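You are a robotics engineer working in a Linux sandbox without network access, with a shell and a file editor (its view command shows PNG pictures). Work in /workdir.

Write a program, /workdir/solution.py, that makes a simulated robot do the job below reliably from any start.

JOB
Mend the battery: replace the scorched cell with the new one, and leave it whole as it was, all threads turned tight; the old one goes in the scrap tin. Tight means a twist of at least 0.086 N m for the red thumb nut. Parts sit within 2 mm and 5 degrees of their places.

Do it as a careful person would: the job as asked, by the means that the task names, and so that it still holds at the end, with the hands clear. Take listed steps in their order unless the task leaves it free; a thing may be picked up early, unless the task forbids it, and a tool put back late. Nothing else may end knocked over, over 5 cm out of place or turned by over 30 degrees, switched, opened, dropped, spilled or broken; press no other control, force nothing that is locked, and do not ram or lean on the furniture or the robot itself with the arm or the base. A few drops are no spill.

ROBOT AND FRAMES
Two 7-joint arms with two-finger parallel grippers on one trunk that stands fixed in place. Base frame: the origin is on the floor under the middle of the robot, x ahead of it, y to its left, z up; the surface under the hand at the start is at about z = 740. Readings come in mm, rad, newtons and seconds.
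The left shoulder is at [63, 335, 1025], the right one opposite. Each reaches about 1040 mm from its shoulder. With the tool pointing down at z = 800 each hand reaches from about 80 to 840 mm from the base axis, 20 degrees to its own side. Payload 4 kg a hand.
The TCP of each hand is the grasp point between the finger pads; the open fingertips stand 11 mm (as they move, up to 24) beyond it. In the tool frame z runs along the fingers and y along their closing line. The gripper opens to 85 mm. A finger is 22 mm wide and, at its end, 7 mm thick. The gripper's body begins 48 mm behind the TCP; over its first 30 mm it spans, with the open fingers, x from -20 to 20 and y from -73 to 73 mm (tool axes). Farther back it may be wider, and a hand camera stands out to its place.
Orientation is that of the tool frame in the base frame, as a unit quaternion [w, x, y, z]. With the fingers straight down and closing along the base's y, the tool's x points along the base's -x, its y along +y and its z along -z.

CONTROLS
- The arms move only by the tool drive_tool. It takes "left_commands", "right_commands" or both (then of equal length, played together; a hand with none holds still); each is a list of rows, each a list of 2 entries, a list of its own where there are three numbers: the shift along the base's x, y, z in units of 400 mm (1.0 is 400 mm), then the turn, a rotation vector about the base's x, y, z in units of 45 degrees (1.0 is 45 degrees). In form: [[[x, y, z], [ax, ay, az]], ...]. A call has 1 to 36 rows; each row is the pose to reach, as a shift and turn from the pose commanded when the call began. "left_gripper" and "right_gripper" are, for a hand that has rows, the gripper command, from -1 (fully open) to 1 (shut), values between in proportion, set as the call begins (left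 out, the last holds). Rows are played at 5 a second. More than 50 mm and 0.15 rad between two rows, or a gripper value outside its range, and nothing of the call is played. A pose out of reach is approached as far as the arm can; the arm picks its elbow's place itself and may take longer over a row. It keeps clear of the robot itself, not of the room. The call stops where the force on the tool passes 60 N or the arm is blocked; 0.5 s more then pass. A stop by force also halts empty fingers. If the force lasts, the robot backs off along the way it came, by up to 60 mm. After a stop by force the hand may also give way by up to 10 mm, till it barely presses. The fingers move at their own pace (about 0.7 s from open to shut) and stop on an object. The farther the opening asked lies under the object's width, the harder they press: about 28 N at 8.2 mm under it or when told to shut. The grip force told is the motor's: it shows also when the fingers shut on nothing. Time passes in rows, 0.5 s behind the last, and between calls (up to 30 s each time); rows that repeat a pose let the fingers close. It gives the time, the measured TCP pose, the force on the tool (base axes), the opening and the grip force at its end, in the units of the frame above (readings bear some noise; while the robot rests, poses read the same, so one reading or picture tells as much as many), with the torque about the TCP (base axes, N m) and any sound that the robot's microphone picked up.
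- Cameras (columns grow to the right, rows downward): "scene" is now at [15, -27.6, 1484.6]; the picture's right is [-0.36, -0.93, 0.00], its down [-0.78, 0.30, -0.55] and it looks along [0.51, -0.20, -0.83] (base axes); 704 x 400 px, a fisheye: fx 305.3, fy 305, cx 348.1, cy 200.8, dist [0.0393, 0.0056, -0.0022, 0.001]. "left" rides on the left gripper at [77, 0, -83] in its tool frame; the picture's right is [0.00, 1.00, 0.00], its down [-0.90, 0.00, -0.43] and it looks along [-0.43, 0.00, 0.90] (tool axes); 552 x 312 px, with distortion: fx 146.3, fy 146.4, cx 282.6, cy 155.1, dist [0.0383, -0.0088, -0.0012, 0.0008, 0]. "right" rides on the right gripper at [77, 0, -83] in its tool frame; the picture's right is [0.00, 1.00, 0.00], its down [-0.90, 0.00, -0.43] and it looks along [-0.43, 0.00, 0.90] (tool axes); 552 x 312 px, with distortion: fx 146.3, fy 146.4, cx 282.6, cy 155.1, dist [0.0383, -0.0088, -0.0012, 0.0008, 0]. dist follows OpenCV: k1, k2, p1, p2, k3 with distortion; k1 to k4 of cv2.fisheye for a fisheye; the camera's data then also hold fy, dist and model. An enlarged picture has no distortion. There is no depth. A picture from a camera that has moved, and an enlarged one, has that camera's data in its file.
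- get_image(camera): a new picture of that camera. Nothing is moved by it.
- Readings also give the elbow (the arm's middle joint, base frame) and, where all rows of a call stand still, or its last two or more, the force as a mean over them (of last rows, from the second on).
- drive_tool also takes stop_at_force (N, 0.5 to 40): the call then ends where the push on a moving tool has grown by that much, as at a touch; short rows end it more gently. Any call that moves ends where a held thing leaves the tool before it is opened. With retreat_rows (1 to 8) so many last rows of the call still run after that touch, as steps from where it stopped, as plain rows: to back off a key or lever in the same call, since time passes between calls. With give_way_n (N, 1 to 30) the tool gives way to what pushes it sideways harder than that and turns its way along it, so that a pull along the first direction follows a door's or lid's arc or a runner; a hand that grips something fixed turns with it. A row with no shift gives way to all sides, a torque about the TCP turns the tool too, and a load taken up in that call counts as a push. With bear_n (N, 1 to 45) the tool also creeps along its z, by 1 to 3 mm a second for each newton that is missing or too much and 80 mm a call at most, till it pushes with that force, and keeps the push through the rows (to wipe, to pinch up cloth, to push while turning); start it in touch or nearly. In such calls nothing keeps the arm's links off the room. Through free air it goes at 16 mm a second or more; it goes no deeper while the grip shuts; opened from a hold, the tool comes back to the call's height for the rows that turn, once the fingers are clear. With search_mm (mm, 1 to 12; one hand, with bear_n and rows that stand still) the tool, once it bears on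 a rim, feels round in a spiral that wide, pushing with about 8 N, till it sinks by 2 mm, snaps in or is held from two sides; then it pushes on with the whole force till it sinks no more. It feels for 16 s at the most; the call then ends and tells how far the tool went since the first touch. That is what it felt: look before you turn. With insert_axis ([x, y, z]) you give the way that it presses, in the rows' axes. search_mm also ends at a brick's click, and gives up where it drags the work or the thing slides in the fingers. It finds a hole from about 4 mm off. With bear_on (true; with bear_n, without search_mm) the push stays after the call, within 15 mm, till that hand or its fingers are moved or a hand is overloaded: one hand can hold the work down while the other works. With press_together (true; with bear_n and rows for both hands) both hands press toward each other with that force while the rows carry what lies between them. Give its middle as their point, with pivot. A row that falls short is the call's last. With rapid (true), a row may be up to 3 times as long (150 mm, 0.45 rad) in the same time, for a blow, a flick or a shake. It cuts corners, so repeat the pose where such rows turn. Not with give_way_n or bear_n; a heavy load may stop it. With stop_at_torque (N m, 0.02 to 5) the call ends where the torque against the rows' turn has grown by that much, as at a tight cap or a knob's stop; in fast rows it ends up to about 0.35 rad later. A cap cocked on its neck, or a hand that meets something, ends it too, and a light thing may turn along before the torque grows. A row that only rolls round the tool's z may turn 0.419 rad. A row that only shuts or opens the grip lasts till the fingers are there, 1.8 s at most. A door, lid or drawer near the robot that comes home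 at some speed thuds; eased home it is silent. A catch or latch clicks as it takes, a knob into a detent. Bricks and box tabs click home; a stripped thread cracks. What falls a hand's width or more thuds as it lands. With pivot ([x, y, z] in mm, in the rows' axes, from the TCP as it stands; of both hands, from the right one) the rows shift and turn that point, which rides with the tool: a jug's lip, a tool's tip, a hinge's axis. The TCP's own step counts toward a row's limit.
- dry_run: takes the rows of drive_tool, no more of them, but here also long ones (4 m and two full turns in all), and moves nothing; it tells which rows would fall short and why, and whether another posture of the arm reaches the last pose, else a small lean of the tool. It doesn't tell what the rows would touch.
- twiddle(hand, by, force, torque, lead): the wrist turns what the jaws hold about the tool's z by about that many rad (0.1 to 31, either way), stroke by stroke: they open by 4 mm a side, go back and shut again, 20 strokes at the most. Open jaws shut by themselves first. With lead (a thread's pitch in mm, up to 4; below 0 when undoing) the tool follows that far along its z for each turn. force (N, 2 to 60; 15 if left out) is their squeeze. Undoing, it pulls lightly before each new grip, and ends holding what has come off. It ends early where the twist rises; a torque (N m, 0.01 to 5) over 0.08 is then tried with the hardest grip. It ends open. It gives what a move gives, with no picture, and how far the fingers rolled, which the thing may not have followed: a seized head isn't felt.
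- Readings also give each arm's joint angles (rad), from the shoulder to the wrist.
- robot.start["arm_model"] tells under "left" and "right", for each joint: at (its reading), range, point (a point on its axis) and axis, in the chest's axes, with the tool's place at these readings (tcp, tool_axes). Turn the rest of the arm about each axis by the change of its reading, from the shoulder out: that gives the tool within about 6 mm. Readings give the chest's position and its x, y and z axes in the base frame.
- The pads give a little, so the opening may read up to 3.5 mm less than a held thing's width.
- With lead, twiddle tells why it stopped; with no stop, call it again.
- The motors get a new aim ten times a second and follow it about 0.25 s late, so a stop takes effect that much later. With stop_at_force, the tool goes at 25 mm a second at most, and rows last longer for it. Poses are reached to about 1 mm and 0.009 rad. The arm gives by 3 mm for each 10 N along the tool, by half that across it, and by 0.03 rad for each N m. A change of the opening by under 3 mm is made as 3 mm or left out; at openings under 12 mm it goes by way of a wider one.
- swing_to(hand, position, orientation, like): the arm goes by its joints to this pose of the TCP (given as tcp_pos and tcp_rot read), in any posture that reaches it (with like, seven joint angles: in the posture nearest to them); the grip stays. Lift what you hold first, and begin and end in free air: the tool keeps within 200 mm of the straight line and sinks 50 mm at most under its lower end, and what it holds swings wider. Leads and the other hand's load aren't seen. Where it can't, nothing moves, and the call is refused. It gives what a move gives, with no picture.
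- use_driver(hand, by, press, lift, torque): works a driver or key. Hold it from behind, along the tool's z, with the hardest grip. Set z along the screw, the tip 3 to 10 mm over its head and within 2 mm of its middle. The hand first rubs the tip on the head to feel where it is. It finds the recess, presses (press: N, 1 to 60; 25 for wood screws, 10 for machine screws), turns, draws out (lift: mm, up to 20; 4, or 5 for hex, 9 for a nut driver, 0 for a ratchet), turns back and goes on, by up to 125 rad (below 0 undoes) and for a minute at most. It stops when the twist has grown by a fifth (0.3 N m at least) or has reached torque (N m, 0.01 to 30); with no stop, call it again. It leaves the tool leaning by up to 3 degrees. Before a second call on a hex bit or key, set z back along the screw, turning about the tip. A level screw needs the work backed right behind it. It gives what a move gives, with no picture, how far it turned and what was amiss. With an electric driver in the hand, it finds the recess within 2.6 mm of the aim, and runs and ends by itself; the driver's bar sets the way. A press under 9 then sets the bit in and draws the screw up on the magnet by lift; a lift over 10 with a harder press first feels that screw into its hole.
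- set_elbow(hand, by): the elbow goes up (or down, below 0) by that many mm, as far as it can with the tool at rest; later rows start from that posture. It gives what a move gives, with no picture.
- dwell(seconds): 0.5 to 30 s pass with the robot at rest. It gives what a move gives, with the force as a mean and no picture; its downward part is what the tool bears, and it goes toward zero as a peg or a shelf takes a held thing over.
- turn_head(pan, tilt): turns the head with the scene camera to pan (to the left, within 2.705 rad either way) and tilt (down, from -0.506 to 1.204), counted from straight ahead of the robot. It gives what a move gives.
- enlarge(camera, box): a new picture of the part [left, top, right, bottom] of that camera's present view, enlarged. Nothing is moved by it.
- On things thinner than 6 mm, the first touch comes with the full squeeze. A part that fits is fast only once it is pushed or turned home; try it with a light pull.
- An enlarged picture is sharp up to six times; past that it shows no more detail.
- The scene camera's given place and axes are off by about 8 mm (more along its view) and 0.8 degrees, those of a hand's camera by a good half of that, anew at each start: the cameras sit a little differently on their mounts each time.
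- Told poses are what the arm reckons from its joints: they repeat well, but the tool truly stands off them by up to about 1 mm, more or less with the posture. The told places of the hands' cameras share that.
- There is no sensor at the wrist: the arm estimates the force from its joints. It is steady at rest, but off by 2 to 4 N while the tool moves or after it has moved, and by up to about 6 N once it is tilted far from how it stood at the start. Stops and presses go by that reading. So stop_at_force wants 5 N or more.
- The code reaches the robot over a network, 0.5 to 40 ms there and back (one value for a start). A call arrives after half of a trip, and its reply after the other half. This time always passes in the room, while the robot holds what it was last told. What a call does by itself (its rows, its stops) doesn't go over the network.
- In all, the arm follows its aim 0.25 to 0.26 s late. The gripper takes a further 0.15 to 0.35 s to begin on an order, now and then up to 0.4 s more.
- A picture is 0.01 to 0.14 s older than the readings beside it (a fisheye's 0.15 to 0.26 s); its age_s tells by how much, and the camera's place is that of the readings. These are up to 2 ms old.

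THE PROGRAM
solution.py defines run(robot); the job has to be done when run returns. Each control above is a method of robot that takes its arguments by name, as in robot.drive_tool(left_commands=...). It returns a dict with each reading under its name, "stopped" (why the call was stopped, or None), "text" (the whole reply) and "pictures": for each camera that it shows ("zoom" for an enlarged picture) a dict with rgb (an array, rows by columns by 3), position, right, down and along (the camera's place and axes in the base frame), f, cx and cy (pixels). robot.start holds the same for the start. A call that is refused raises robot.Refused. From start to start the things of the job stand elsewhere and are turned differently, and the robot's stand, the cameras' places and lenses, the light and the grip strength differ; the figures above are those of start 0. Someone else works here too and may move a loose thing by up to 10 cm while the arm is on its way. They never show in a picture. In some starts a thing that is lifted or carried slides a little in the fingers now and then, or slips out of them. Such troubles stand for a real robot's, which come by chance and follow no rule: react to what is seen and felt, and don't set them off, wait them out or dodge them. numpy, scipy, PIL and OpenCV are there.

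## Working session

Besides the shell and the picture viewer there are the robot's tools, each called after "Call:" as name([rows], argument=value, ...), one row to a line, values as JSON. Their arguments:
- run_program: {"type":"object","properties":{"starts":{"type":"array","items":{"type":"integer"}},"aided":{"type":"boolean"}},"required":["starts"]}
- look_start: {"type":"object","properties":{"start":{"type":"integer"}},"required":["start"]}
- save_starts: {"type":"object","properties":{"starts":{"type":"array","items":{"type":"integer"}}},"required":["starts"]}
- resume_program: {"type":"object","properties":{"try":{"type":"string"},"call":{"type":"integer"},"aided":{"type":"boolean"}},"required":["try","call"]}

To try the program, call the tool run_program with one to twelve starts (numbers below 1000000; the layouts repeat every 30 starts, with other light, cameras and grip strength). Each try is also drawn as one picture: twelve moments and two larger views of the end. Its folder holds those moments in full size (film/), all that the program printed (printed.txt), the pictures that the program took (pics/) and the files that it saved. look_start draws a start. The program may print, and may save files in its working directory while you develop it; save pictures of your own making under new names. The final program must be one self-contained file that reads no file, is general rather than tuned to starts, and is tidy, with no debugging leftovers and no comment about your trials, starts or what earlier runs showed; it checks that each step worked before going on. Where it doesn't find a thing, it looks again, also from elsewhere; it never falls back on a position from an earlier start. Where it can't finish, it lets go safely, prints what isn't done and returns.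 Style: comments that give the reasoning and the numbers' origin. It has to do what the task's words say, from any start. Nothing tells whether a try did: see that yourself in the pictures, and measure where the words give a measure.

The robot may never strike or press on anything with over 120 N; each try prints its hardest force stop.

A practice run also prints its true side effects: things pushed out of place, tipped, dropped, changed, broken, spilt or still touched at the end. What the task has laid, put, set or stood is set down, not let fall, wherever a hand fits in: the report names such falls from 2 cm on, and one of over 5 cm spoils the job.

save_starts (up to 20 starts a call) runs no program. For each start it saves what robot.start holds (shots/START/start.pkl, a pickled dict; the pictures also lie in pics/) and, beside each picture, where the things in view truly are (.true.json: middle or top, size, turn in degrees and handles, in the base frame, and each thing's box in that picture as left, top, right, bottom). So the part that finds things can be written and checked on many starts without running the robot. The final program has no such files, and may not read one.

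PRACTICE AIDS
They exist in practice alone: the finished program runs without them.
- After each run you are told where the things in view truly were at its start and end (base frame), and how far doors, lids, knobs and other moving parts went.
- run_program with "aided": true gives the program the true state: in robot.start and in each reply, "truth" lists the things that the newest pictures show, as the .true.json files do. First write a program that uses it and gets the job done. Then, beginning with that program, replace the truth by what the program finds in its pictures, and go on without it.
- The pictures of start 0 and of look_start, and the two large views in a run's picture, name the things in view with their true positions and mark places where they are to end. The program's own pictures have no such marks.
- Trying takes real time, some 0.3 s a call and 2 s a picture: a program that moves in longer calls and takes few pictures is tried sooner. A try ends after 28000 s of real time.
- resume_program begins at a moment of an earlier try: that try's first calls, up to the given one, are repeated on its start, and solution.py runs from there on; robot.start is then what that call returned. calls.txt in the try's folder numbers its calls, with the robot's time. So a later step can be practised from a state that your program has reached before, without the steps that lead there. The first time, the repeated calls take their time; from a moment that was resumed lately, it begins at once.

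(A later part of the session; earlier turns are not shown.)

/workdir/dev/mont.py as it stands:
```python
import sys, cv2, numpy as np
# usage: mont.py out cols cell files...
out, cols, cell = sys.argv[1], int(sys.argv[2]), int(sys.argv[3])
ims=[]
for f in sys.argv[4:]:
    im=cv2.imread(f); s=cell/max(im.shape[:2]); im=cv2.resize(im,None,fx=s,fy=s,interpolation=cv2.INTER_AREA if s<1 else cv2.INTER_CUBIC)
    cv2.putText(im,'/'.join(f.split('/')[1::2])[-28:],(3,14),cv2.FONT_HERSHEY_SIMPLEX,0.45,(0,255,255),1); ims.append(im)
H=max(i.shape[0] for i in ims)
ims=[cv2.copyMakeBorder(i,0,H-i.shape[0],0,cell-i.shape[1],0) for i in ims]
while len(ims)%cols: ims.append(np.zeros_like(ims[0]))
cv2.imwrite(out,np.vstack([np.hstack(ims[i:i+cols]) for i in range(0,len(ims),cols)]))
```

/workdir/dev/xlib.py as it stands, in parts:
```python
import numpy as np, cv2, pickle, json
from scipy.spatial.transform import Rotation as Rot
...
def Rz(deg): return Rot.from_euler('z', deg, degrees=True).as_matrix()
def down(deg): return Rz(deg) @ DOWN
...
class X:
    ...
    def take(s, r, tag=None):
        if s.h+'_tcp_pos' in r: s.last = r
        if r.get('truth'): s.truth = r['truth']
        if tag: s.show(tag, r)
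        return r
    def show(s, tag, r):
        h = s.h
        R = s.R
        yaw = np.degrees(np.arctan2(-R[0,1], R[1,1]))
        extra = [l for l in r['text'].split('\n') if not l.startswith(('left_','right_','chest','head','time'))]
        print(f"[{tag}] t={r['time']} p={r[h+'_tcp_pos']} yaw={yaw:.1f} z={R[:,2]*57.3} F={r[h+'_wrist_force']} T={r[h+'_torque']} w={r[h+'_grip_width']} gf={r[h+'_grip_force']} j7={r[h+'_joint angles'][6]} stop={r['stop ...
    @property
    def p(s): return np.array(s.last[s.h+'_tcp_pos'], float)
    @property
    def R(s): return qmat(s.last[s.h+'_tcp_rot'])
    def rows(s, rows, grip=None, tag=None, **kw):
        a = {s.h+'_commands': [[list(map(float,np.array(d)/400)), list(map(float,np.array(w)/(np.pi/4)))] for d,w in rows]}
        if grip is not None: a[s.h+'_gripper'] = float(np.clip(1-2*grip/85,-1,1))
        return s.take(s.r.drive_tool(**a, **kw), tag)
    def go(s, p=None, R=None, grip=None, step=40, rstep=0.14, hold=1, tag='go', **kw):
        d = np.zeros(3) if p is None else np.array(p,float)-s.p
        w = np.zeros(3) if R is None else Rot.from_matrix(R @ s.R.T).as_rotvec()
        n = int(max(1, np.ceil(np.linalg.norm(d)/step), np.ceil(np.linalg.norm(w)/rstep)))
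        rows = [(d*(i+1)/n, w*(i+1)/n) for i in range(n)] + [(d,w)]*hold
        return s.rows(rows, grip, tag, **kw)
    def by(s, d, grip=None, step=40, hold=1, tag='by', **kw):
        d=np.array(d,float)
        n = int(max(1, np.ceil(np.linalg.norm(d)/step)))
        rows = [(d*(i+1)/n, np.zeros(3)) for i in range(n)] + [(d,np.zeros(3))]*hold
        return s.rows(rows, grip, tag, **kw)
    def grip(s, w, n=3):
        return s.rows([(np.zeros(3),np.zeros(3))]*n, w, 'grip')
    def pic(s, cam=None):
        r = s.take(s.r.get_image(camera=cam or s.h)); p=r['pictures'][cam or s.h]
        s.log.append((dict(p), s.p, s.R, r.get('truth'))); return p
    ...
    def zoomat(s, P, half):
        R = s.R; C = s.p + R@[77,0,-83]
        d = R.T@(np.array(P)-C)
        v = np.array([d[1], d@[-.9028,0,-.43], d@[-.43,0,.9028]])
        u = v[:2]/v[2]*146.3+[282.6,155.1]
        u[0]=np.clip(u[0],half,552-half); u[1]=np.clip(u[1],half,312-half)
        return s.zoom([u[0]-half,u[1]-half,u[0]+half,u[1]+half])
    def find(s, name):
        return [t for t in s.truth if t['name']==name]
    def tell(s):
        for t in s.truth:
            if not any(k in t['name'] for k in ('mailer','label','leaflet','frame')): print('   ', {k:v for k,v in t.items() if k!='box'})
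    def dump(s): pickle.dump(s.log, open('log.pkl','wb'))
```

View /workdir/v/a.png

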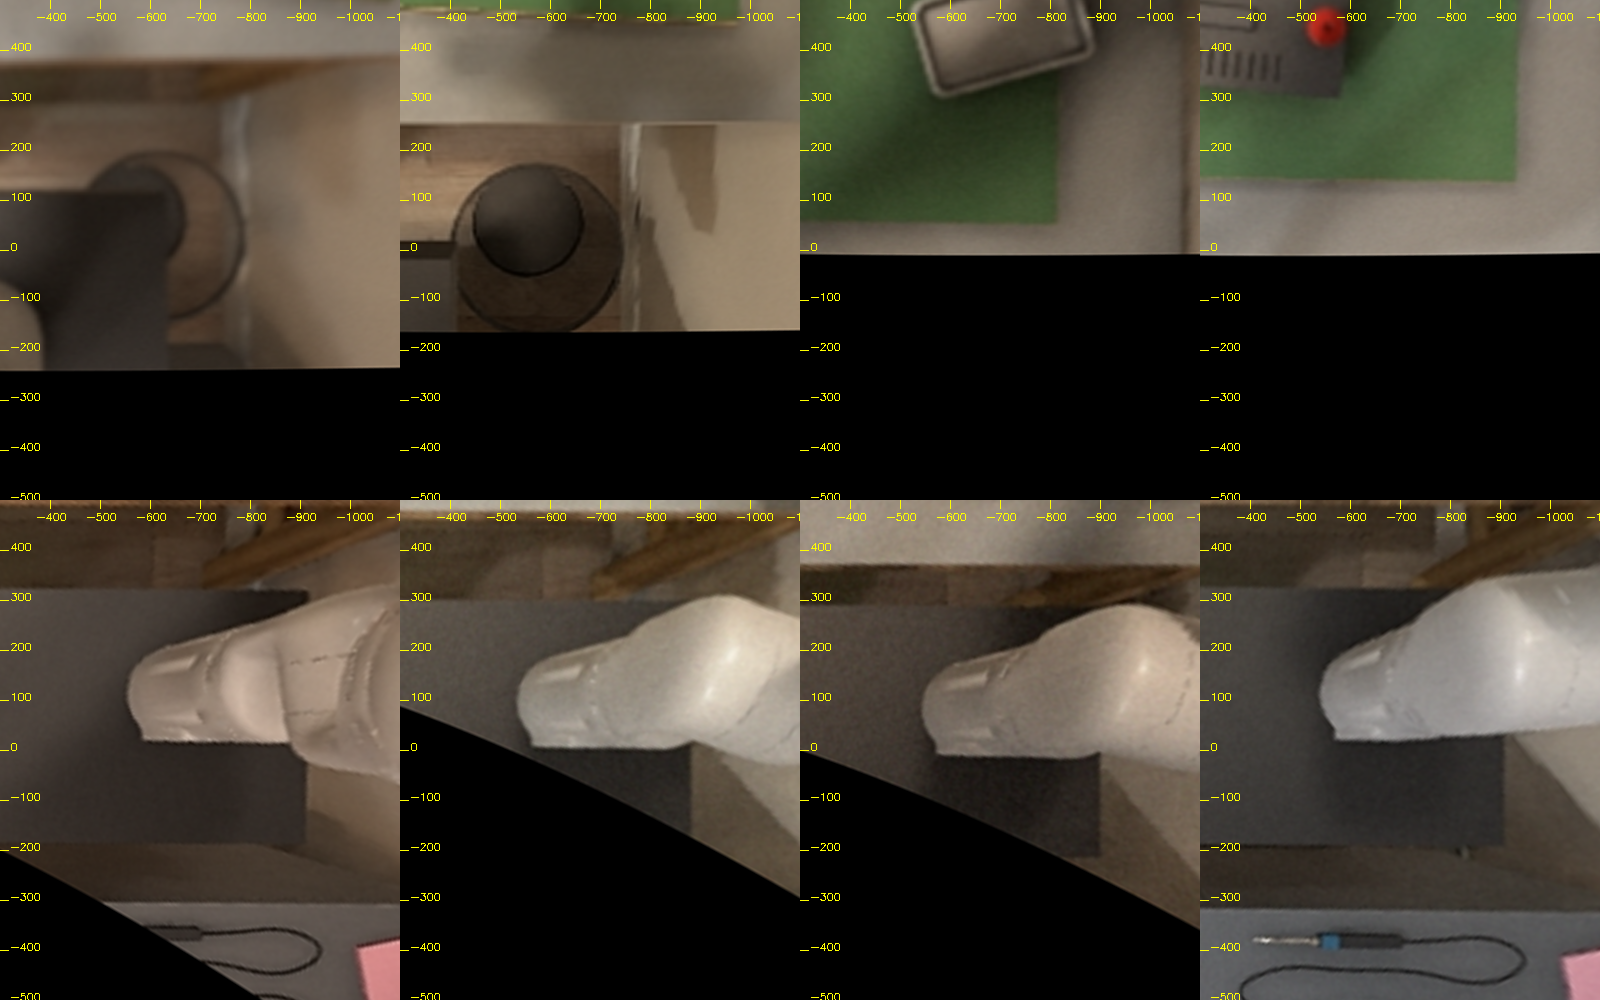

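```bash
cd /workdir; python3 - <<'EOF'
s=open('dev/xlib.py').read()
s=s.replace("import numpy as np,","_LOG=open('log.txt','w',buffering=1)\ndef log(*a): print(*a,file=_LOG)\nimport numpy as np,")
a=s.index("        extra = [l for"); b=s.index("    @property")
s=s[:a]+'''        extra = [l for l in r['text'].split('\\n') if not l.startswith(('left_','right_','chest','head','time','right joints','stopped'))]
        log(f"[{tag}] t={r['time']} p={r[h+'_tcp_pos']} yaw={yaw:.1f} z={R[:2,2]*57.3} F={r[h+'_wrist_force']} T={r[h+'_torque']} w={r[h+'_grip_width']} gf={r[h+'_grip_force']} {'q='+str(r[h+'_joint angles'])+' el='+str(r[h+'_elbow']) if s.v else 'j7='+str(r[h+'_joint angles'][6])} {(r['stopped'] or '')[:90]} {extra or ''}")
    v=True
    @property
    def q(s): return np.array(s.last[s.h+'_joint angles'], float)
    def swing(s, p, R, like=None):
        qq=Rot.from_matrix(R).as_quat(); kw={} if like is None else dict(like=[float(a) for a in like])
        return s.take(s.r.swing_to(hand=s.h, position=[float(a) for a in p], orientation=[float(a) for a in np.roll(qq,1)], **kw),'swing')
    def wrist(s, deg, dz=0):
        q=s.q; q[6]+=np.radians(deg)
        return s.swing(s.p+[0,0,dz], Rz(deg)@s.R, q)
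'''+s[b:]
s=s.replace("print('   ', {k","log('   ', {k")
open('dev/xlib.py','w').write(s)
EOF
cat > dev/m.py <<'EOF'
def roll(x, deg, dz=0, grip=None, step=0.4, hold=1, **kw):
    a=np.radians(deg); n=int(np.ceil(abs(a)/step))
    rows=[(np.array([0,0,dz])*(i+1)/n, np.array([0,0,a])*(i+1)/n) for i in range(n)]
    return x.rows(rows+[rows[-1]]*hold, grip, 'roll', **kw)
def run(robot):
    x = X(robot)
    x.pic()
    case = x.find('battery case')[0]
    c = np.array(case['centre']); yaw = case['yaw']
    n = c + Rz(yaw)@[62,0,21]
    x.go([n[0],n[1]+30,880], down(0), grip=30)
    x.take(robot.set_elbow(hand='right',by=100),'elbow')
    for d in (90,90,90,-270,170,-170,270,-270):
        try: x.wrist(d)
        except robot.Refused as e: log('refused',e)
    x.take(robot.set_elbow(hand='right',by=100),'elbow')
    roll(x,90);roll(x,90);roll(x,-180);roll(x,180);roll(x,-180)
    x.dump()
EOF
cat dev/xlib.py dev/m.py > solution.py
```

```text
(no output)
```

Call:
run_program(starts=[2,6,26], aided=true)

```text
start 2: the program ran to its end; ended at 92 s after 17 calls; force stops 0; side effects: none; picture: runs/007_start2/film.png
truly, at the start (base frame, mm): battery case middle [418.0, -406.0, 772.0], turned -102.0 degrees; battery case lid middle [418.0, -406.0, 797.0], turned -102.0 degrees; cell middle [573.0, -406.0, 759.0], turned -19.0 degrees; red thumb nut middle [431.0, -345.0, 793.0], turned -102.0 degrees; red thumb nut middle [405.0, -466.0, 793.0], turned -102.0 degrees; scrap tin top [411.0, -618.0, 754.0], turned -74.0 degrees; scrap tin middle [411.0, -618.0, 761.0], turned -74.0 degrees; green kit board middle [439.0, -479.0, 748.0], turned -91.0 degrees; label middle [475.0, -190.0, 816.0], turned -90.0 degrees; mailer right lid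 wing middle [550.0, -50.0, 741.0], turned to 0.0 degrees (shut 90.0, open 0.0); label feeder middle [536.0, -190.0, 777.0], turned -90.0 degrees; mailer right back ear middle [462.0, -60.0, 741.0], turned to 0.0 degrees (shut 90.0, open 0.0); mailer lid middle [549.0, 50.0, 741.0], turned to -0.0 degrees (shut 90.0, open 0.0); mailer back wall middle [463.0, 50.0, 741.0], turned to -0.0 degrees (shut 90.0, open 0.0); mailer tuck flap middle [632.0, 50.0, 741.0], turned to -0.0 degrees (shut 90.0, open 0.0); mailer leaflet middle [786.0, 50.0, 873.0], turned -90.0 degrees
truly, at the end (base frame, mm): battery case middle [418.0, -406.0, 772.0], turned -102.0 degrees; battery case lid middle [418.0, -406.0, 797.0], turned -102.0 degrees; cell middle [573.0, -406.0, 759.0], turned -19.0 degrees; red thumb nut middle [431.0, -345.0, 793.0], turned -102.0 degrees; red thumb nut middle [405.0, -466.0, 793.0], turned -102.0 degrees; scrap tin top [411.0, -618.0, 754.0], turned -74.0 degrees; green kit board middle [439.0, -479.0, 748.0], turned -91.0 degrees; scrap tin middle [411.0, -618.0, 761.0], turned -74.0 degrees; microcontroller middle [375.0, -212.0, 748.0], turned -4.0 degrees; label middle [475.0, -190.0, 816.0], turned -90.0 degrees; label feeder middle [536.0, -190.0, 777.0], turned -90.0 degrees; mailer right lid wing middle [550.0, -50.0, 741.0], turned to 0.0 degrees (shut 90.0, open 0.0); mailer right inner wall middle [375.0, -139.0, 741.0], turned to 0.0 degrees (shut 90.0, open 0.0); mailer right back ear middle [462.0, -60.0, 741.0], turned to 0.0 degrees (shut 90.0, open 0.0); mailer lid middle [549.0, 50.0, 741.0], turned to -0.0 degrees (shut 90.0, open 0.0); mailer back wall middle [463.0, 50.0, 741.0], turned to -0.0 degrees (shut 90.0, open 0.0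)
truly, parts that move: mailer right lid wing turns from 90 (shut) to 0 (open) degrees: 0 at the start, 0 to 0 on the way, 0 at the end; mailer right back ear turns from 90 (shut) to 0 (open) degrees: 0 at the start, 0 to 0 on the way, 0 at the end; mailer lid turns from 90 (shut) to 0 (open) degrees: -0 at the start, -0 to -0 on the way, -0 at the end; mailer back wall turns from 90 (shut) to 0 (open) degrees: -0 at the start, -0 to -0 on the way, -0 at the end; mailer tuck flap turns from 90 (shut) to 0 (open) degrees: -0 at the start, -0 to -0 on the way, -0 at the end; mailer right inner wall turns from 90 (shut) to 0 (open) degrees: 0 at the start, 0 to 0 on the way, 0 at the end

start 6: the program ran to its end; ended at 94 s after 17 calls; force stops 0; side effects: none; picture: runs/007_start6/film.png
truly, at the start (base frame, mm): battery case middle [472.0, -565.0, 772.0], turned -82.0 degrees; battery case lid middle [472.0, -565.0, 797.0], turned -82.0 degrees; cell middle [518.0, -413.0, 759.0], turned -176.0 degrees; red thumb nut middle [464.0, -504.0, 793.0], turned -82.0 degrees; red thumb nut middle [480.0, -626.0, 793.0], turned -82.0 degrees; scrap tin top [623.0, -599.0, 754.0], turned 91.0 degrees; mailer front wall middle [387.0, 0.0, 741.0], turned to 0.0 degrees (shut 90.0, open 0.0); mailer middle [475.0, 0.0, 741.0], turned -90.0 degrees; mailer right front ear middle [388.0, -110.0, 741.0], turned to -0.0 degrees (shut 90.0, open 0.0); mailer left front ear middle [388.0, 110.0, 741.0], turned to -0.0 degrees (shut 90.0, open 0.0); mailer right outer wall middle [475.0, -120.0, 741.0], turned to -0.0 degrees (shut 90.0, open 0.0); mailer left outer wall middle [475.0, 120.0, 741.0], turned to -0.0 degrees (shut 90.0, open 0.0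); mailer right wall top middle [475.0, -155.0, 741.0], turned to 0.0 degrees (shut 90.0, open 0.0); mailer left wall top middle [475.0, 155.0, 741.0], turned to 0.0 degrees (shut 90.0, open 0.0); mailer back wall middle [563.0, 0.0, 741.0], turned to -0.0 degrees (shut 90.0, open 0.0); mailer right inner wall middle [475.0, -189.0, 741.0], turned to 0.0 degrees (shut 90.0, open 0.0)
truly, at the end (base frame, mm): battery case middle [472.0, -565.0, 772.0], turned -82.0 degrees; battery case lid middle [472.0, -565.0, 797.0], turned -82.0 degrees; cell middle [518.0, -413.0, 759.0], turned -176.0 degrees; red thumb nut middle [464.0, -504.0, 793.0], turned -82.0 degrees; red thumb nut middle [480.0, -626.0, 793.0], turned -82.0 degrees; scrap tin top [623.0, -599.0, 754.0], turned 91.0 degrees; green kit board middle [525.0, -527.0, 748.0], turned -99.0 degrees; scrap tin middle [623.0, -599.0, 761.0], turned 91.0 degrees; mailer front wall middle [387.0, 0.0, 741.0], turned to 0.0 degrees (shut 90.0, open 0.0); mailer middle [475.0, 0.0, 741.0], turned -90.0 degrees; mailer right front ear middle [388.0, -110.0, 741.0], turned to -0.0 degrees (shut 90.0, open 0.0); mailer left front ear middle [388.0, 110.0, 741.0], turned to -0.0 degrees (shut 90.0, open 0.0); mailer right outer wall middle [475.0, -120.0, 741.0], turned to -0.0 degrees (shut 90.0, open 0.0); mailer left outer wall middle [475.0, 120.0, 741.0], turned to -0.0 degrees (shut 90.0, open 0.0); mailer right wall top middle [475.0, -155.0, 741.0], turned to 0.0 degrees (shut 90.0, open 0.0); mailer left wall top middle [475.0, 155.0, 741.0], turned to 0.0 degrees (shut 90.0, open 0.0)
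truly, parts that move: mailer front wall turns from 90 (shut) to 0 (open) degrees: 0 at the start, 0 to 0 on the way, 0 at the end; mailer right front ear turns from 90 (shut) to 0 (open) degrees: -0 at the start, -0 to -0 on the way, -0 at the end; mailer left front ear turns from 90 (shut) to 0 (open) degrees: -0 at the start, -0 to -0 on the way, -0 at the end; mailer right outer wall turns from 90 (shut) to 0 (open) degrees: -0 at the start, -0 to -0 on the way, -0 at the end; mailer left outer wall turns from 90 (shut) to 0 (open) degrees: -0 at the start, -0 to -0 on the way, -0 at the end; mailer right wall top turns from 90 (shut) to 0 (open) degrees: 0 at the start, 0 to 0 on the way, 0 at the end; mailer left wall top turns from 90 (shut) to 0 (open) degrees: 0 at the start, 0 to 0 on the way, 0 at the end; mailer back wall turns from 90 (shut) to 0 (open) degrees: -0 at the start, -0 to -0 on the way, -0 at the end

start 26: the program ran to its end; ended at 93 s after 17 calls; force stops 0; side effects: none; picture: runs/007_start26/film.png
truly, at the start (base frame, mm): battery case middle [397.0, -331.0, 772.0], turned -86.0 degrees; battery case lid middle [397.0, -331.0, 797.0], turned -86.0 degrees; cell middle [495.0, -364.0, 759.0], turned 79.0 degrees; red thumb nut middle [392.0, -270.0, 793.0], turned -86.0 degrees; red thumb nut middle [402.0, -393.0, 793.0], turned -86.0 degrees; scrap tin top [465.0, -514.0, 754.0], turned -115.0 degrees; label middle [475.0, -140.0, 816.0], turned -90.0 degrees; scrap tin middle [465.0, -514.0, 761.0], turned -115.0 degrees; label feeder middle [536.0, -140.0, 777.0], turned -90.0 degrees; mailer right inner wall middle [375.0, -89.0, 741.0], turned to 0.0 degrees (shut 90.0, open 0.0); mailer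 right back ear middle [462.0, -10.0, 741.0], turned to 0.0 degrees (shut 90.0, open 0.0); green kit board middle [432.0, -410.0, 748.0], turned -93.0 degrees; mailer right wall top middle [375.0, -55.0, 741.0], turned to 0.0 degrees (shut 90.0, open 0.0); microcontroller middle [375.0, -162.0, 748.0], turned -4.0 degrees; mailer right outer wall middle [375.0, -20.0, 741.0], turned to -0.0 degrees (shut 90.0, open 0.0); mailer right lid wing middle [550.0, 0.0, 741.0], turned to 0.0 degrees (shut 90.0, open 0.0)
truly, at the end (base frame, mm): battery case middle [397.0, -331.0, 772.0], turned -86.0 degrees; battery case lid middle [397.0, -331.0, 797.0], turned -86.0 degrees; cell middle [495.0, -364.0, 759.0], turned 79.0 degrees; red thumb nut middle [392.0, -270.0, 793.0], turned -86.0 degrees; red thumb nut middle [402.0, -393.0, 793.0], turned -86.0 degrees; scrap tin top [465.0, -514.0, 754.0], turned -115.0 degrees; green kit board middle [432.0, -410.0, 748.0], turned -93.0 degrees; scrap tin middle [465.0, -514.0, 761.0], turned -115.0 degrees; microcontroller middle [375.0, -162.0, 748.0], turned -4.0 degrees; label middle [475.0, -140.0, 816.0], turned -90.0 degrees; label feeder middle [536.0, -140.0, 777.0], turned -90.0 degrees; mailer right inner wall middle [375.0, -89.0, 741.0], turned to 0.0 degrees (shut 90.0, open 0.0); mailer right back ear middle [462.0, -10.0, 741.0], turned to 0.0 degrees (shut 90.0, open 0.0); mailer right wall top middle [375.0, -55.0, 741.0], turned to 0.0 degrees (shut 90.0, open 0.0); mailer right outer wall middle [375.0, -20.0, 741.0], turned to -0.0 degrees (shut 90.0, open 0.0); mailer right lid wing middle [550.0, 0.0, 741.0], turned to 0.0 degrees (shut 90.0, open 0.0)
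truly, parts that move: mailer right inner wall turns from 90 (shut) to 0 (open) degrees: 0 at the start, 0 to 0 on the way, 0 at the end; mailer right back ear turns from 90 (shut) to 0 (open) degrees: 0 at the start, 0 to 0 on the way, 0 at the end; mailer right wall top turns from 90 (shut) to 0 (open) degrees: 0 at the start, 0 to 0 on the way, 0 at the end; mailer right outer wall turns from 90 (shut) to 0 (open) degrees: -0 at the start, -0 to -0 on the way, -0 at the end; mailer right lid wing turns from 90 (shut) to 0 (open) degrees: 0 at the start, 0 to 0 on the way, 0 at the end
```

```bash
cd /workdir; ls -l --time-style=full-iso runs/00[789]*/log.txt; cat runs/008*/log.txt | sed 's/F=.* w=/w=/'
```

```text
-rw-r--r-- 1 agent agent 3358 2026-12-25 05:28:18.545608648 +0000 runs/007_start2/log.txt
-rw-r--r-- 1 agent agent 3354 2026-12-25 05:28:18.707133654 +0000 runs/007_start26/log.txt
-rw-r--r-- 1 agent agent 3372 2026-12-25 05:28:21.120208446 +0000 runs/007_start6/log.txtcat: 'runs/008*/log.txt': No such file or directory
```

```bash
cd /workdir; cat runs/007_start6/log.txt | sed 's/F=.* w=/w=/'
```

```text
[go] t=2.2 p=[480.2, -596.1, 879.2] yaw=-0.0 z=[-0.34  0.11] w=30.4 gf=0.1 q=[-0.223, 0.653, 0.555, 1.587, -0.384, 1.019, -2.248] el=[310.0, -393.9, 1356.9]  
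[elbow] t=3.2 p=[480.4, -596.0, 879.7] yaw=-0.0 z=[-0.23  0.  ] w=30.4 gf=0.0 q=[-0.288, 0.634, 0.447, 1.585, -0.307, 0.998, -2.313] el=[299.0, -407.0, 1361.9]  ['right hand out of reach, approached as far as the arm can: row 1']
[swing] t=8.4 p=[480.4, -596.5, 879.4] yaw=89.8 z=[-0.08 -0.24] w=30.4 gf=0.0 q=[-0.29, 0.632, 0.442, 1.588, -0.302, 0.99, -0.752] el=[298.1, -406.8, 1363.1]  
[swing] t=13.7 p=[480.6, -596.1, 878.8] yaw=179.9 z=[ 0.23 -0.11] w=30.4 gf=0.1 q=[-0.286, 0.632, 0.45, 1.593, -0.312, 0.986, 0.831] el=[299.1, -405.9, 1363.0]  
[swing] t=18.8 p=[480.7, -596.3, 878.6] yaw=-90.0 z=[0.16 0.16] w=30.4 gf=0.0 q=[-0.333, 0.625, 0.377, 1.588, -0.269, 0.979, 2.367] el=[292.1, -416.0, 1364.9]  
[swing] t=33.0 p=[480.7, -596.5, 878.7] yaw=0.1 z=[-0.    0.11] w=30.4 gf=0.1 q=[-0.302, 0.632, 0.426, 1.587, -0.298, 0.99, -2.318] el=[297.9, -410.0, 1363.0]  
[swing] t=42.3 p=[480.4, -596.5, 878.5] yaw=170.1 z=[-0.13 -0.22] w=30.4 gf=0.0 q=[-0.319, 0.627, 0.391, 1.587, -0.267, 0.981, 0.62] el=[293.9, -413.9, 1364.1]  
[swing] t=51.5 p=[480.2, -596.5, 878.2] yaw=0.2 z=[0.11 0.34] w=30.4 gf=0.1 q=[-0.307, 0.63, 0.421, 1.588, -0.3, 0.986, -2.314] el=[297.2, -411.0, 1363.1]  
[swing] t=65.6 p=[480.1, -596.8, 877.9] yaw=-90.0 z=[0.32 0.  ] w=30.4 gf=0.0 q=[-0.333, 0.621, 0.375, 1.595, -0.265, 0.969, 2.365] el=[291.0, -416.1, 1364.9]  
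[swing] t=79.8 p=[480.1, -596.8, 878.2] yaw=0.0 z=[0.11 0.23] w=30.4 gf=0.2 q=[-0.305, 0.632, 0.424, 1.588, -0.302, 0.988, -2.316] el=[297.1, -411.1, 1363.0]  
[elbow] t=81.1 p=[480.2, -597.0, 878.4] yaw=0.0 z=[0.11 0.23] w=30.4 gf=0.0 q=[-0.471, 0.611, 0.159, 1.58, -0.117, 0.96, -2.473] el=[273.2, -444.9, 1368.9]  ['right hand out of reach, approached as far as the arm can: row 1']
[roll] t=83.0 p=[480.4, -597.2, 877.7] yaw=90.0 z=[-0.24 -0.08] w=30.4 gf=0.1 q=[-1.119, 0.859, -1.018, 1.55, 0.773, 1.18, -1.623] el=[189.9, -617.0, 1304.1]  
[roll] t=85.2 p=[480.1, -596.5, 877.3] yaw=180.0 z=[ 0.11 -0.23] w=30.4 gf=0.1 q=[-1.218, 1.129, -1.461, 1.553, 1.129, 1.478, -0.29] el=[180.0, -688.1, 1210.0]  
[roll] t=88.1 p=[480.3, -596.7, 878.3] yaw=0.0 z=[0.23 0.34] w=30.4 gf=0.0 q=[-0.073, 0.726, 0.841, 1.597, -0.6, 1.094, -2.065] el=[342.1, -357.8, 1336.0]  
[roll] t=91.2 p=[479.8, -596.5, 878.2] yaw=-180.0 z=[ 0.   -0.23] w=30.4 gf=0.1 q=[-1.141, 0.885, -1.077, 1.557, 0.822, 1.206, -0.093] el=[185.9, -626.9, 1295.8]  
[roll] t=94.1 p=[480.9, -597.2, 877.8] yaw=-0.1 z=[0.34 0.34] w=30.4 gf=0.0 q=[0.096, 0.923, 1.265, 1.604, -0.913, 1.311, -1.827] el=[399.1, -307.1, 1274.1]  
```

```bash
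cd /workdir; cat >> dev/xlib.py <<'EOF'
def roll(x, deg, dz=0, grip=None, step=0.41, hold=0, **kw):
    a=np.radians(deg); n=max(1,int(np.ceil(abs(a)/step)))
    rows=[(np.array([0,0,dz])*(i+1)/n, np.array([0,0,a])*(i+1)/n) for i in range(n)]
    return x.rows(rows+[rows[-1]]*hold, grip, 'roll', **kw)
def yawof(x): R=x.R; return np.degrees(np.arctan2(-R[0,1], R[1,1]))
def turn_to(x, psi, near=0.0):
    d=(psi-yawof(x)+180)%360-180
    j=x.q[6]+np.radians(d)
    d+=360*np.round((near-j)/(2*np.pi))
    if abs(d)>1: roll(x,d)
def short(x, names=('battery case','red thumb nut')):
    log('      ',[(t['name'][-4:],t['centre'],t['yaw'],t['tilt']) for t in x.truth if t['name'] in names and 'centre' in t])
def casepose(x):
    x.pic(); case = x.find('battery case')[0]; return np.array(case['centre']), case['yaw']
EOF
cat > dev/m.py <<'EOF'
PARK={2:dict(n=[(330,-350),(330,-390)],lid=(530,-540),bar=(335,-510)),
      6:dict(n=[(420,-380),(420,-420)],lid=(340,-520),bar=(600,-490)),
      26:dict(n=[(320,-300),(320,-350)],lid=(340,-500),bar=(540,-440))}
def run(robot):
    x = X(robot)
    x.pic()
    c,yaw=casepose(x)
    P=PARK[{418:2,472:6,397:26}[int(c[0])]]
    x.go([c[0],c[1],880], down(0), grip=34)
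    turn_to(x,60,-1.5)
    for k,sgn in enumerate((-1,1)):
        c,yaw=casepose(x)
        n = c + Rz(yaw)@[62*sgn,0,21]
        x.go([n[0],n[1],850], down(yawof(x)))
        roll(x,np.degrees(-1.55-x.q[6]))
        x.take(robot.set_elbow(hand='right',by=100),'elbow')
        x.go([n[0],n[1],812.5], down(yawof(x)), grip=32)
        for i in range(9):
            x.grip(12,1)
            roll(x,180,dz=0.5)
            x.grip(30,1)
            roll(x,-180)
            c,yaw=casepose(x); short(x)
        for i in range(8):
            r=x.take(robot.twiddle(hand='right', by=-3.1, force=15, lead=-1.0), 'tw')
            if r['stopped']: break
            roll(x,-177.6)
            c,yaw=casepose(x); short(x)
        x.by([0,0,22]); x.zoomat(x.p-[0,0,30],50); short(x)
        turn_to(x,90)
        x.go(np.r_[P['n'][k],835],down(90))
        x.go(np.r_[P['n'][k],785],down(90))
        x.by([0,0,-15], step=2, stop_at_force=6)
        x.grip(34,1); x.by([0,0,70])
    c,yaw=casepose(x)
    x.go([c[0],c[1],860]); turn_to(x,yaw+180); x.go([c[0],c[1],860],down(yaw+180)); x.zoomat(c,90); x.zoomat(c+Rz(yaw)@[62,0,21],30)
    x.go([c[0],c[1],815],down(yaw+180)); x.grip(0,3)
    x.zoomat(c,90)
    x.by([0,0,15],step=5); x.by([0,0,25]); x.pic();x.zoomat(c+[0,0,30],90); x.tell()
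    x.go(np.r_[P['lid'],855],down(90)); x.go(np.r_[P['lid'],795],down(90)); x.by([0,0,-25], step=2, stop_at_force=6)
    x.grip(34,1); x.by([0,0,70])
    for psi in (yaw+180,yaw+270):
        x.go([c[0],c[1],860]); turn_to(x,psi); x.go([c[0],c[1],860],down(psi),grip=85); x.pic(); x.zoomat(c,90); x.tell()
    x.dump()
EOF
cat dev/xlib.py dev/m.py > solution.py
```

```text
(no output)
```

Call:
run_program(starts=[2,26], aided=true)

```text
start 2: the program ran to its end; ended at 311 s after 168 calls; force stops 0; side effects: none; picture: runs/008_start2/film.png
truly, at the start (base frame, mm): battery case middle [418.0, -406.0, 772.0], turned -102.0 degrees; battery case lid middle [418.0, -406.0, 797.0], turned -102.0 degrees; cell middle [573.0, -406.0, 759.0], turned -19.0 degrees; red thumb nut middle [431.0, -345.0, 793.0], turned -102.0 degrees; red thumb nut middle [405.0, -466.0, 793.0], turned -102.0 degrees; scrap tin top [411.0, -618.0, 754.0], turned -74.0 degrees; scrap tin middle [411.0, -618.0, 761.0], turned -74.0 degrees; green kit board middle [439.0, -479.0, 748.0], turned -91.0 degrees; label middle [475.0, -190.0, 816.0], turned -90.0 degrees; mailer right lid wing middle [550.0, -50.0, 741.0], turned to 0.0 degrees (shut 90.0, open 0.0); label feeder middle [536.0, -190.0, 777.0], turned -90.0 degrees; mailer right back ear middle [462.0, -60.0, 741.0], turned to 0.0 degrees (shut 90.0, open 0.0); mailer lid middle [549.0, 50.0, 741.0], turned to -0.0 degrees (shut 90.0, open 0.0); mailer back wall middle [463.0, 50.0, 741.0], turned to -0.0 degrees (shut 90.0, open 0.0); mailer tuck flap middle [632.0, 50.0, 741.0], turned to -0.0 degrees (shut 90.0, open 0.0); mailer leaflet middle [786.0, 50.0, 873.0], turned -90.0 degrees
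truly, at the end (base frame, mm): battery case middle [416.0, -406.0, 772.0], turned -96.0 degrees; white clamp bar middle [416.0, -405.0, 779.0], turned -96.0 degrees; battery case lid middle [530.0, -539.0, 764.0], turned -90.0 degrees; cell middle [419.0, -370.0, 765.0], turned -96.0 degrees; cell middle [572.0, -406.0, 759.0], turned -19.0 degrees; cell middle [412.0, -442.0, 765.0], turned -96.0 degrees; red thumb nut middle [330.0, -350.0, 756.0], turned -110.0 degrees; red thumb nut middle [330.0, -392.0, 756.0], turned -20.0 degrees; scorched cell middle [416.0, -406.0, 765.0], turned -96.0 degrees; scrap tin top [411.0, -618.0, 754.0], turned -74.0 degrees; green kit board middle [439.0, -479.0, 748.0], turned -91.0 degrees; microcontroller middle [375.0, -212.0, 748.0], turned -4.0 degrees; label middle [475.0, -190.0, 816.0], turned -90.0 degrees; scrap tin middle [411.0, -618.0, 761.0], turned -74.0 degrees; label feeder middle [536.0, -190.0, 777.0], turned -90.0 degrees; mailer right inner wall middle [375.0, -139.0, 741.0], turned to 0.0 degrees (shut 90.0, open 0.0)
truly, parts that move: mailer right lid wing turns from 90 (shut) to 0 (open) degrees: 0 at the start, 0 to 0 on the way, 0 at the end; mailer right back ear turns from 90 (shut) to 0 (open) degrees: 0 at the start, 0 to 0 on the way, 0 at the end; mailer lid turns from 90 (shut) to 0 (open) degrees: -0 at the start, -0 to -0 on the way, -0 at the end; mailer back wall turns from 90 (shut) to 0 (open) degrees: -0 at the start, -0 to -0 on the way, -0 at the end; mailer tuck flap turns from 90 (shut) to 0 (open) degrees: -0 at the start, -0 to -0 on the way, -0 at the end; mailer right inner wall turns from 90 (shut) to 0 (open) degrees: 0 at the start, 0 to 0 on the way, 0 at the end; mailer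 right wall top turns from 90 (shut) to 0 (open) degrees: 0 at the start, 0 to 0 on the way, 0 at the end; mailer right outer wall turns from 90 (shut) to 0 (open) degrees: -0 at the start, -0 to -0 on the way, -0 at the end

start 26: the program ran to its end; ended at 304 s after 165 calls; force stops 0; side effects: none; picture: runs/008_start26/film.png
truly, at the start (base frame, mm): battery case middle [397.0, -331.0, 772.0], turned -86.0 degrees; battery case lid middle [397.0, -331.0, 797.0], turned -86.0 degrees; cell middle [495.0, -364.0, 759.0], turned 79.0 degrees; red thumb nut middle [392.0, -270.0, 793.0], turned -86.0 degrees; red thumb nut middle [402.0, -393.0, 793.0], turned -86.0 degrees; scrap tin top [465.0, -514.0, 754.0], turned -115.0 degrees; label middle [475.0, -140.0, 816.0], turned -90.0 degrees; scrap tin middle [465.0, -514.0, 761.0], turned -115.0 degrees; label feeder middle [536.0, -140.0, 777.0], turned -90.0 degrees; mailer right inner wall middle [375.0, -89.0, 741.0], turned to 0.0 degrees (shut 90.0, open 0.0); mailer right back ear middle [462.0, -10.0, 741.0], turned to 0.0 degrees (shut 90.0, open 0.0); green kit board middle [432.0, -410.0, 748.0], turned -93.0 degrees; mailer right wall top middle [375.0, -55.0, 741.0], turned to 0.0 degrees (shut 90.0, open 0.0); microcontroller middle [375.0, -162.0, 748.0], turned -4.0 degrees; mailer right outer wall middle [375.0, -20.0, 741.0], turned to -0.0 degrees (shut 90.0, open 0.0); mailer right lid wing middle [550.0, 0.0, 741.0], turned to 0.0 degrees (shut 90.0, open 0.0)
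truly, at the end (base frame, mm): battery case middle [392.0, -334.0, 772.0], turned -81.0 degrees; white clamp bar middle [392.0, -334.0, 779.0], turned -81.0 degrees; battery case lid middle [340.0, -500.0, 764.0], turned -90.0 degrees; cell middle [386.0, -299.0, 765.0], turned -81.0 degrees; cell middle [494.0, -366.0, 759.0], turned 79.0 degrees; cell middle [397.0, -370.0, 765.0], turned -81.0 degrees; red thumb nut middle [320.0, -301.0, 756.0], turned 69.0 degrees; red thumb nut middle [320.0, -350.0, 756.0], turned -18.0 degrees; scorched cell middle [392.0, -334.0, 765.0], turned -81.0 degrees; scrap tin top [465.0, -514.0, 754.0], turned -115.0 degrees; green kit board middle [432.0, -410.0, 748.0], turned -93.0 degrees; microcontroller middle [375.0, -162.0, 748.0], turned -4.0 degrees; label middle [475.0, -140.0, 816.0], turned -90.0 degrees; scrap tin middle [465.0, -514.0, 761.0], turned -115.0 degrees; label feeder middle [536.0, -140.0, 777.0], turned -90.0 degrees; mailer right inner wall middle [375.0, -89.0, 741.0], turned to 0.0 degrees (shut 90.0, open 0.0)
truly, parts that move: mailer right inner wall turns from 90 (shut) to 0 (open) degrees: 0 at the start, 0 to 0 on the way, 0 at the end; mailer right back ear turns from 90 (shut) to 0 (open) degrees: 0 at the start, 0 to 0 on the way, 0 at the end; mailer right wall top turns from 90 (shut) to 0 (open) degrees: 0 at the start, 0 to 0 on the way, 0 at the end; mailer right outer wall turns from 90 (shut) to 0 (open) degrees: -0 at the start, -0 to -0 on the way, -0 at the end; mailer right lid wing turns from 90 (shut) to 0 (open) degrees: 0 at the start, 0 to 0 on the way, 0 at the end; mailer right front ear turns from 90 (shut) to 0 (open) degrees: -0 at the start, -0 to -0 on the way, -0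 at the end
```

```bash
cd /workdir; cat runs/008_start2/log.txt | sed 's/F=.* w=/w=/; s/q=\[.*, \([-0-9.]*\)\] el/j7=\1 el/' | grep -v "^\[grip" | head -52 | cut -c1-220
```

```text
[go] t=2.0 p=[417.5, -406.1, 879.9] yaw=-0.1 z=[-0.11  0.11] w=34.0 gf=0.0 j7=-2.672 el=[218.9, -312.9, 1414.0]  
[roll] t=3.2 p=[418.0, -405.9, 880.4] yaw=60.5 z=[0.1  0.06] w=34.0 gf=0.1 j7=-2.046 el=[199.2, -404.8, 1415.0]  
[go] t=4.3 p=[430.0, -345.1, 849.5] yaw=60.1 z=[-0.1  -0.06] w=34.0 gf=0.1 j7=-2.248 el=[236.1, -381.9, 1403.2]  
[roll] t=5.2 p=[431.1, -345.6, 850.5] yaw=100.4 z=[-0.06 -0.25] w=34.0 gf=0.0 j7=-1.939 el=[241.9, -466.0, 1379.0]  
[elbow] t=7.1 p=[431.0, -345.7, 849.6] yaw=100.1 z=[-0.15 -0.18] w=34.0 gf=0.0 j7=-1.499 el=[237.0, -370.0, 1404.9]  ['right hand out of reach, approached as far as the arm can: row 1']
[go] t=8.5 p=[430.5, -344.6, 812.4] yaw=100.1 z=[0.07 0.09] w=31.2 gf=0.1 j7=-1.513 el=[267.0, -372.0, 1389.1]  
[roll] t=12.7 p=[431.0, -345.0, 812.8] yaw=-80.0 z=[ 0.03 -0.32] w=21.6 gf=24.2 j7=0.742 el=[288.0, -574.0, 1282.0]  
[roll] t=16.3 p=[430.8, -344.7, 812.9] yaw=99.7 z=[0.38 0.28] w=30.8 gf=0.1 j7=-0.759 el=[275.0, -241.0, 1375.2]  
       [('case', [418.0, -405.0, 772.0], -102.0, 0), (' nut', [431.0, -344.0, 794.0], 79.0, 0), (' nut', [405.0, -465.0, 793.0], -102.0, 0)]
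[roll] t=20.5 p=[431.2, -345.3, 813.0] yaw=-79.6 z=[-0.06 -0.25] w=21.6 gf=24.0 j7=0.927 el=[276.0, -519.0, 1332.9]  
[roll] t=24.1 p=[430.4, -344.8, 813.6] yaw=99.7 z=[0.06 0.25] w=30.8 gf=0.1 j7=-0.721 el=[275.9, -230.0, 1372.0]  
       [('case', [418.0, -406.0, 772.0], -102.0, 0), (' nut', [431.0, -345.0, 794.0], -98.0, 0), (' nut', [406.0, -467.0, 793.0], -102.0, 0)]
[roll] t=28.7 p=[430.6, -345.1, 813.7] yaw=-79.8 z=[-0.25  0.06] w=21.2 gf=24.9 j7=0.827 el=[280.8, -551.9, 1306.0]  
[roll] t=33.3 p=[431.0, -345.1, 814.5] yaw=99.9 z=[ 0.25 -0.06] w=30.4 gf=0.1 j7=-0.752 el=[274.0, -234.9, 1374.9]  
       [('case', [419.0, -404.0, 772.0], -101.0, 0), (' nut', [430.0, -343.0, 795.0], 83.0, 0), (' nut', [407.0, -465.0, 793.0], -101.0, 0)]
[roll] t=37.3 p=[431.5, -345.4, 814.9] yaw=-79.9 z=[ 0.25 -0.06] w=21.2 gf=24.5 j7=0.871 el=[276.0, -535.0, 1322.0]  
[roll] t=41.2 p=[430.9, -344.9, 814.6] yaw=100.0 z=[0.16 0.01] w=30.4 gf=0.1 j7=-0.702 el=[276.1, -225.0, 1369.8]  
       [('case', [420.0, -407.0, 772.0], -101.0, 0), (' nut', [432.0, -347.0, 795.0], -96.0, 0), (' nut', [408.0, -468.0, 793.0], -101.0, 0)]
[roll] t=45.5 p=[431.7, -345.0, 814.8] yaw=-79.8 z=[0. 0.] w=21.2 gf=25.4 j7=0.897 el=[276.1, -529.0, 1325.8]  
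[roll] t=49.3 p=[431.3, -344.5, 815.3] yaw=100.0 z=[0.16 0.01] w=30.4 gf=0.0 j7=-0.688 el=[276.0, -220.3, 1369.2]  
       [('case', [421.0, -404.0, 772.0], -100.0, 0), (' nut', [431.0, -343.0, 795.0], 84.0, 0), (' nut', [410.0, -465.0, 793.0], -100.0, 0)]
[roll] t=53.1 p=[431.7, -345.7, 815.4] yaw=-79.7 z=[ 0.01 -0.16] w=21.2 gf=25.1 j7=0.857 el=[277.8, -541.0, 1315.9]  
[roll] t=56.7 p=[430.9, -345.9, 816.0] yaw=100.0 z=[0.16 0.01] w=30.4 gf=0.1 j7=-0.707 el=[275.1, -225.0, 1371.0]  
       [('case', [421.0, -409.0, 772.0], -100.0, 0), (' nut', [432.0, -348.0, 796.0], -95.0, 0), (' nut', [410.0, -470.0, 793.0], -100.0, 0)]
[roll] t=60.7 p=[431.7, -345.4, 816.6] yaw=-79.7 z=[ 0.09 -0.07] w=21.2 gf=24.6 j7=0.841 el=[278.0, -546.9, 1311.9]  
[roll] t=64.5 p=[431.3, -345.1, 816.0] yaw=100.0 z=[0.16 0.01] w=30.4 gf=0.1 j7=-0.433 el=[289.8, -152.0, 1329.0]  
       [('case', [421.0, -403.0, 772.0], -99.0, 0), (' nut', [431.0, -342.0, 796.0], 85.0, 0), (' nut', [412.0, -464.0, 793.0], -99.0, 0)]
[roll] t=68.2 p=[430.9, -345.3, 816.6] yaw=-79.9 z=[ 0.03 -0.32] w=21.2 gf=25.4 j7=0.834 el=[277.9, -546.1, 1313.1]  
[roll] t=72.0 p=[431.1, -345.1, 816.5] yaw=100.0 z=[0.4  0.12] w=30.4 gf=0.1 j7=-0.429 el=[288.2, -153.2, 1331.0]  
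       [('case', [422.0, -409.0, 772.0], -99.0, 0), (' nut', [432.0, -348.0, 797.0], -95.0, 0), (' nut', [413.0, -471.0, 793.0], -99.0, 0)]
[roll] t=75.7 p=[430.9, -345.6, 816.8] yaw=-79.9 z=[0. 0.] w=21.2 gf=25.1 j7=0.845 el=[277.1, -545.9, 1314.2]  
[roll] t=79.5 p=[430.8, -344.8, 816.9] yaw=99.9 z=[0.56 0.13] w=30.4 gf=0.0 j7=-0.433 el=[286.9, -154.1, 1331.9]  
       [('case', [421.0, -403.0, 772.0], -99.0, 0), (' nut', [431.0, -342.0, 797.0], 85.0, 0), (' nut', [411.0, -464.0, 793.0], -99.0, 0)]
[tw] t=91.8 p=[427.9, -343.1, 818.2] yaw=-82.3 z=[0.16 0.01] w=32.4 gf=0.1 j7=1.899 el=[262.0, -317.9, 1394.1]  ['fingers rolled: -3.107', 'strokes: 2']
[roll] t=94.8 p=[427.5, -342.8, 818.4] yaw=99.9 z=[-0.15 -0.18] w=32.4 gf=0.1 j7=-0.361 el=[293.1, -120.1, 1305.0]  
       [('case', [419.0, -405.0, 772.0], -99.0, 0), (' nut', [429.0, -344.0, 797.0], -97.0, 0), (' nut', [410.0, -467.0, 793.0], -99.0, 0)]
[tw] t=106.7 p=[429.1, -344.7, 819.2] yaw=-82.0 z=[ 0.01 -0.16] w=32.4 gf=0.1 j7=2.037 el=[263.0, -294.9, 1391.9]  ['fingers rolled: -3.107', 'strokes: 2']
[roll] t=109.6 p=[429.3, -344.4, 819.6] yaw=100.4 z=[ 0.18 -0.15] w=32.4 gf=0.1 j7=-0.215 el=[312.2, -77.1, 1246.9]  
       [('case', [420.0, -404.0, 772.0], -99.0, 0), (' nut', [429.0, -343.0, 798.0], 81.0, 0), (' nut', [410.0, -466.0, 793.0], -99.0, 0)]
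[tw] t=122.2 p=[427.8, -342.1, 820.5] yaw=-82.3 z=[-0.01  0.16] w=32.4 gf=0.0 j7=2.281 el=[266.1, -245.0, 1382.0]  ['fingers rolled: -3.107', 'strokes: 2']
[roll] t=125.4 p=[428.0, -341.6, 820.8] yaw=100.1 z=[-0.06 -0.25] w=32.4 gf=0.1 j7=-0.23 el=[310.0, -73.2, 1245.9]  
       [('case', [419.0, -403.0, 772.0], -98.0, 0), (' nut', [428.0, -342.0, 798.0], -100.0, 0), (' nut', [410.0, -465.0, 793.0], -98.0, 0)]
[tw] t=134.9 p=[427.5, -342.3, 825.5] yaw=-82.5 z=[-0.23 -0.26] w=21.6 gf=27.9 j7=2.262 el=[263.2, -243.1, 1383.0] it has come off its thread and is still held ['fingers rolled: -3.107', 'strokes: 2']
[by] t=135.8 p=[427.5, -342.7, 847.7] yaw=-82.5 z=[-0.23 -0.26] w=21.6 gf=27.5 j7=2.211 el=[245.1, -245.0, 1393.1]  
       [('case', [419.0, -403.0, 772.0], -98.0, 0), (' nut', [428.0, -342.0, 825.0], 77.0, 0), (' nut', [410.0, -465.0, 793.0], -98.0, 0)]
[roll] t=139.1 p=[428.1, -342.4, 848.8] yaw=90.2 z=[ 0. -0.] w=21.6 gf=27.5 j7=-0.438 el=[298.0, -75.0, 1260.1]  
[go] t=140.4 p=[329.3, -349.2, 833.5] yaw=90.3 z=[0.16 0.16] w=21.6 gf=27.7 j7=-0.192 el=[270.1, -77.9, 1288.8]  
[go] t=141.5 p=[330.1, -351.4, 785.0] yaw=89.8 z=[0.   0.16] w=21.6 gf=27.8 j7=-0.065 el=[310.9, -81.1, 1253.9]  
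[by] t=143.2 p=[329.8, -350.6, 778.5] yaw=89.8 z=[0.   0.16] w=21.6 gf=27.7 j7=-0.049 el=[315.0, -81.1, 1249.1] stopped in row 6 (right hand): the force on the tool changed by as much as was asked; the  
[by] t=145.6 p=[330.2, -351.0, 848.2] yaw=89.8 z=[0.08 0.08] w=33.6 gf=0.0 j7=-0.244 el=[259.1, -79.1, 1297.9]  
[go] t=147.1 p=[410.3, -464.2, 849.6] yaw=89.8 z=[-0.08  0.08] w=33.6 gf=0.0 j7=-0.171 el=[359.0, -179.8, 1281.0]  
[roll] t=148.9 p=[410.7, -463.9, 850.5] yaw=10.4 z=[-0.34 -0.03] w=33.6 gf=0.1 j7=-1.389 el=[409.0, -150.1, 1176.9]  
```

```bash
cd /workdir; grep -c tw runs/008_start2/log.txt runs/008_start26/log.txt; grep -n "come off" runs/008_start*/log.txt | cut -c1-70;  tail -32 runs/008_start26/log.txt | grep -E "bar|cell|case" | tail -8 | cut -c1-200; python3 dev/mont.py v/a.png 3 660 $(ls runs/008_start2/pics/*zoom.png| tail -6) $(ls runs/008_start26/pics/*zoom.png| tail -3)
```

```text
runs/008_start2/log.txt:8
runs/008_start26/log.txt:7
runs/008_start2/log.txt:61:[tw] t=134.9 p=[427.5, -342.3, 825.5] yaw=-
runs/008_start2/log.txt:128:[tw] t=279.4 p=[408.6, -468.4, 824.1] yaw=
runs/008_start26/log.txt:58:[tw] t=120.0 p=[393.5, -271.0, 823.8] yaw=
runs/008_start26/log.txt:125:[tw] t=272.4 p=[401.1, -395.9, 823.7] yaw
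    {'name': 'scorched cell', 'centre': [392.0, -334.0, 765.0], 'size': [18.0, 65.0, 18.0], 'yaw': -81.0, 'tilt': 0, 'foot_top_z': [756.0, 774.0]}
    {'name': 'battery case', 'centre': [392.0, -334.0, 772.0], 'size': [150.0, 84.0, 44.0], 'yaw': -81.0, 'tilt': 0, 'foot_top_z': [750.0, 794.0]}
    {'name': 'white clamp bar', 'centre': [392.0, -334.0, 779.0], 'size': [138.0, 14.0, 8.0], 'yaw': -81.0, 'tilt': 0, 'foot_top_z': [775.0, 783.0]}
    {'name': 'battery case lid', 'centre': [340.0, -500.0, 764.0], 'size': [150.0, 84.0, 28.0], 'yaw': -90.0, 'tilt': 0, 'foot_top_z': [750.0, 778.0]}
    {'name': 'cell', 'centre': [386.0, -299.0, 765.0], 'size': [18.0, 65.0, 18.0], 'yaw': -81.0, 'tilt': 0, 'foot_top_z': [756.0, 774.0]}
    {'name': 'cell', 'centre': [494.0, -366.0, 759.0], 'size': [18.0, 65.0, 18.0], 'yaw': 79.0, 'tilt': 11, 'foot_top_z': [748.0, 770.0]}
    {'name': 'cell', 'centre': [397.0, -370.0, 765.0], 'size': [18.0, 65.0, 18.0], 'yaw': -81.0, 'tilt': 0, 'foot_top_z': [756.0, 774.0]}
    {'name': 'scorched cell', 'centre': [392.0, -334.0, 765.0], 'size': [18.0, 65.0, 18.0], 'yaw': -81.0, 'tilt': 0, 'foot_top_z': [756.0, 774.0]}
```

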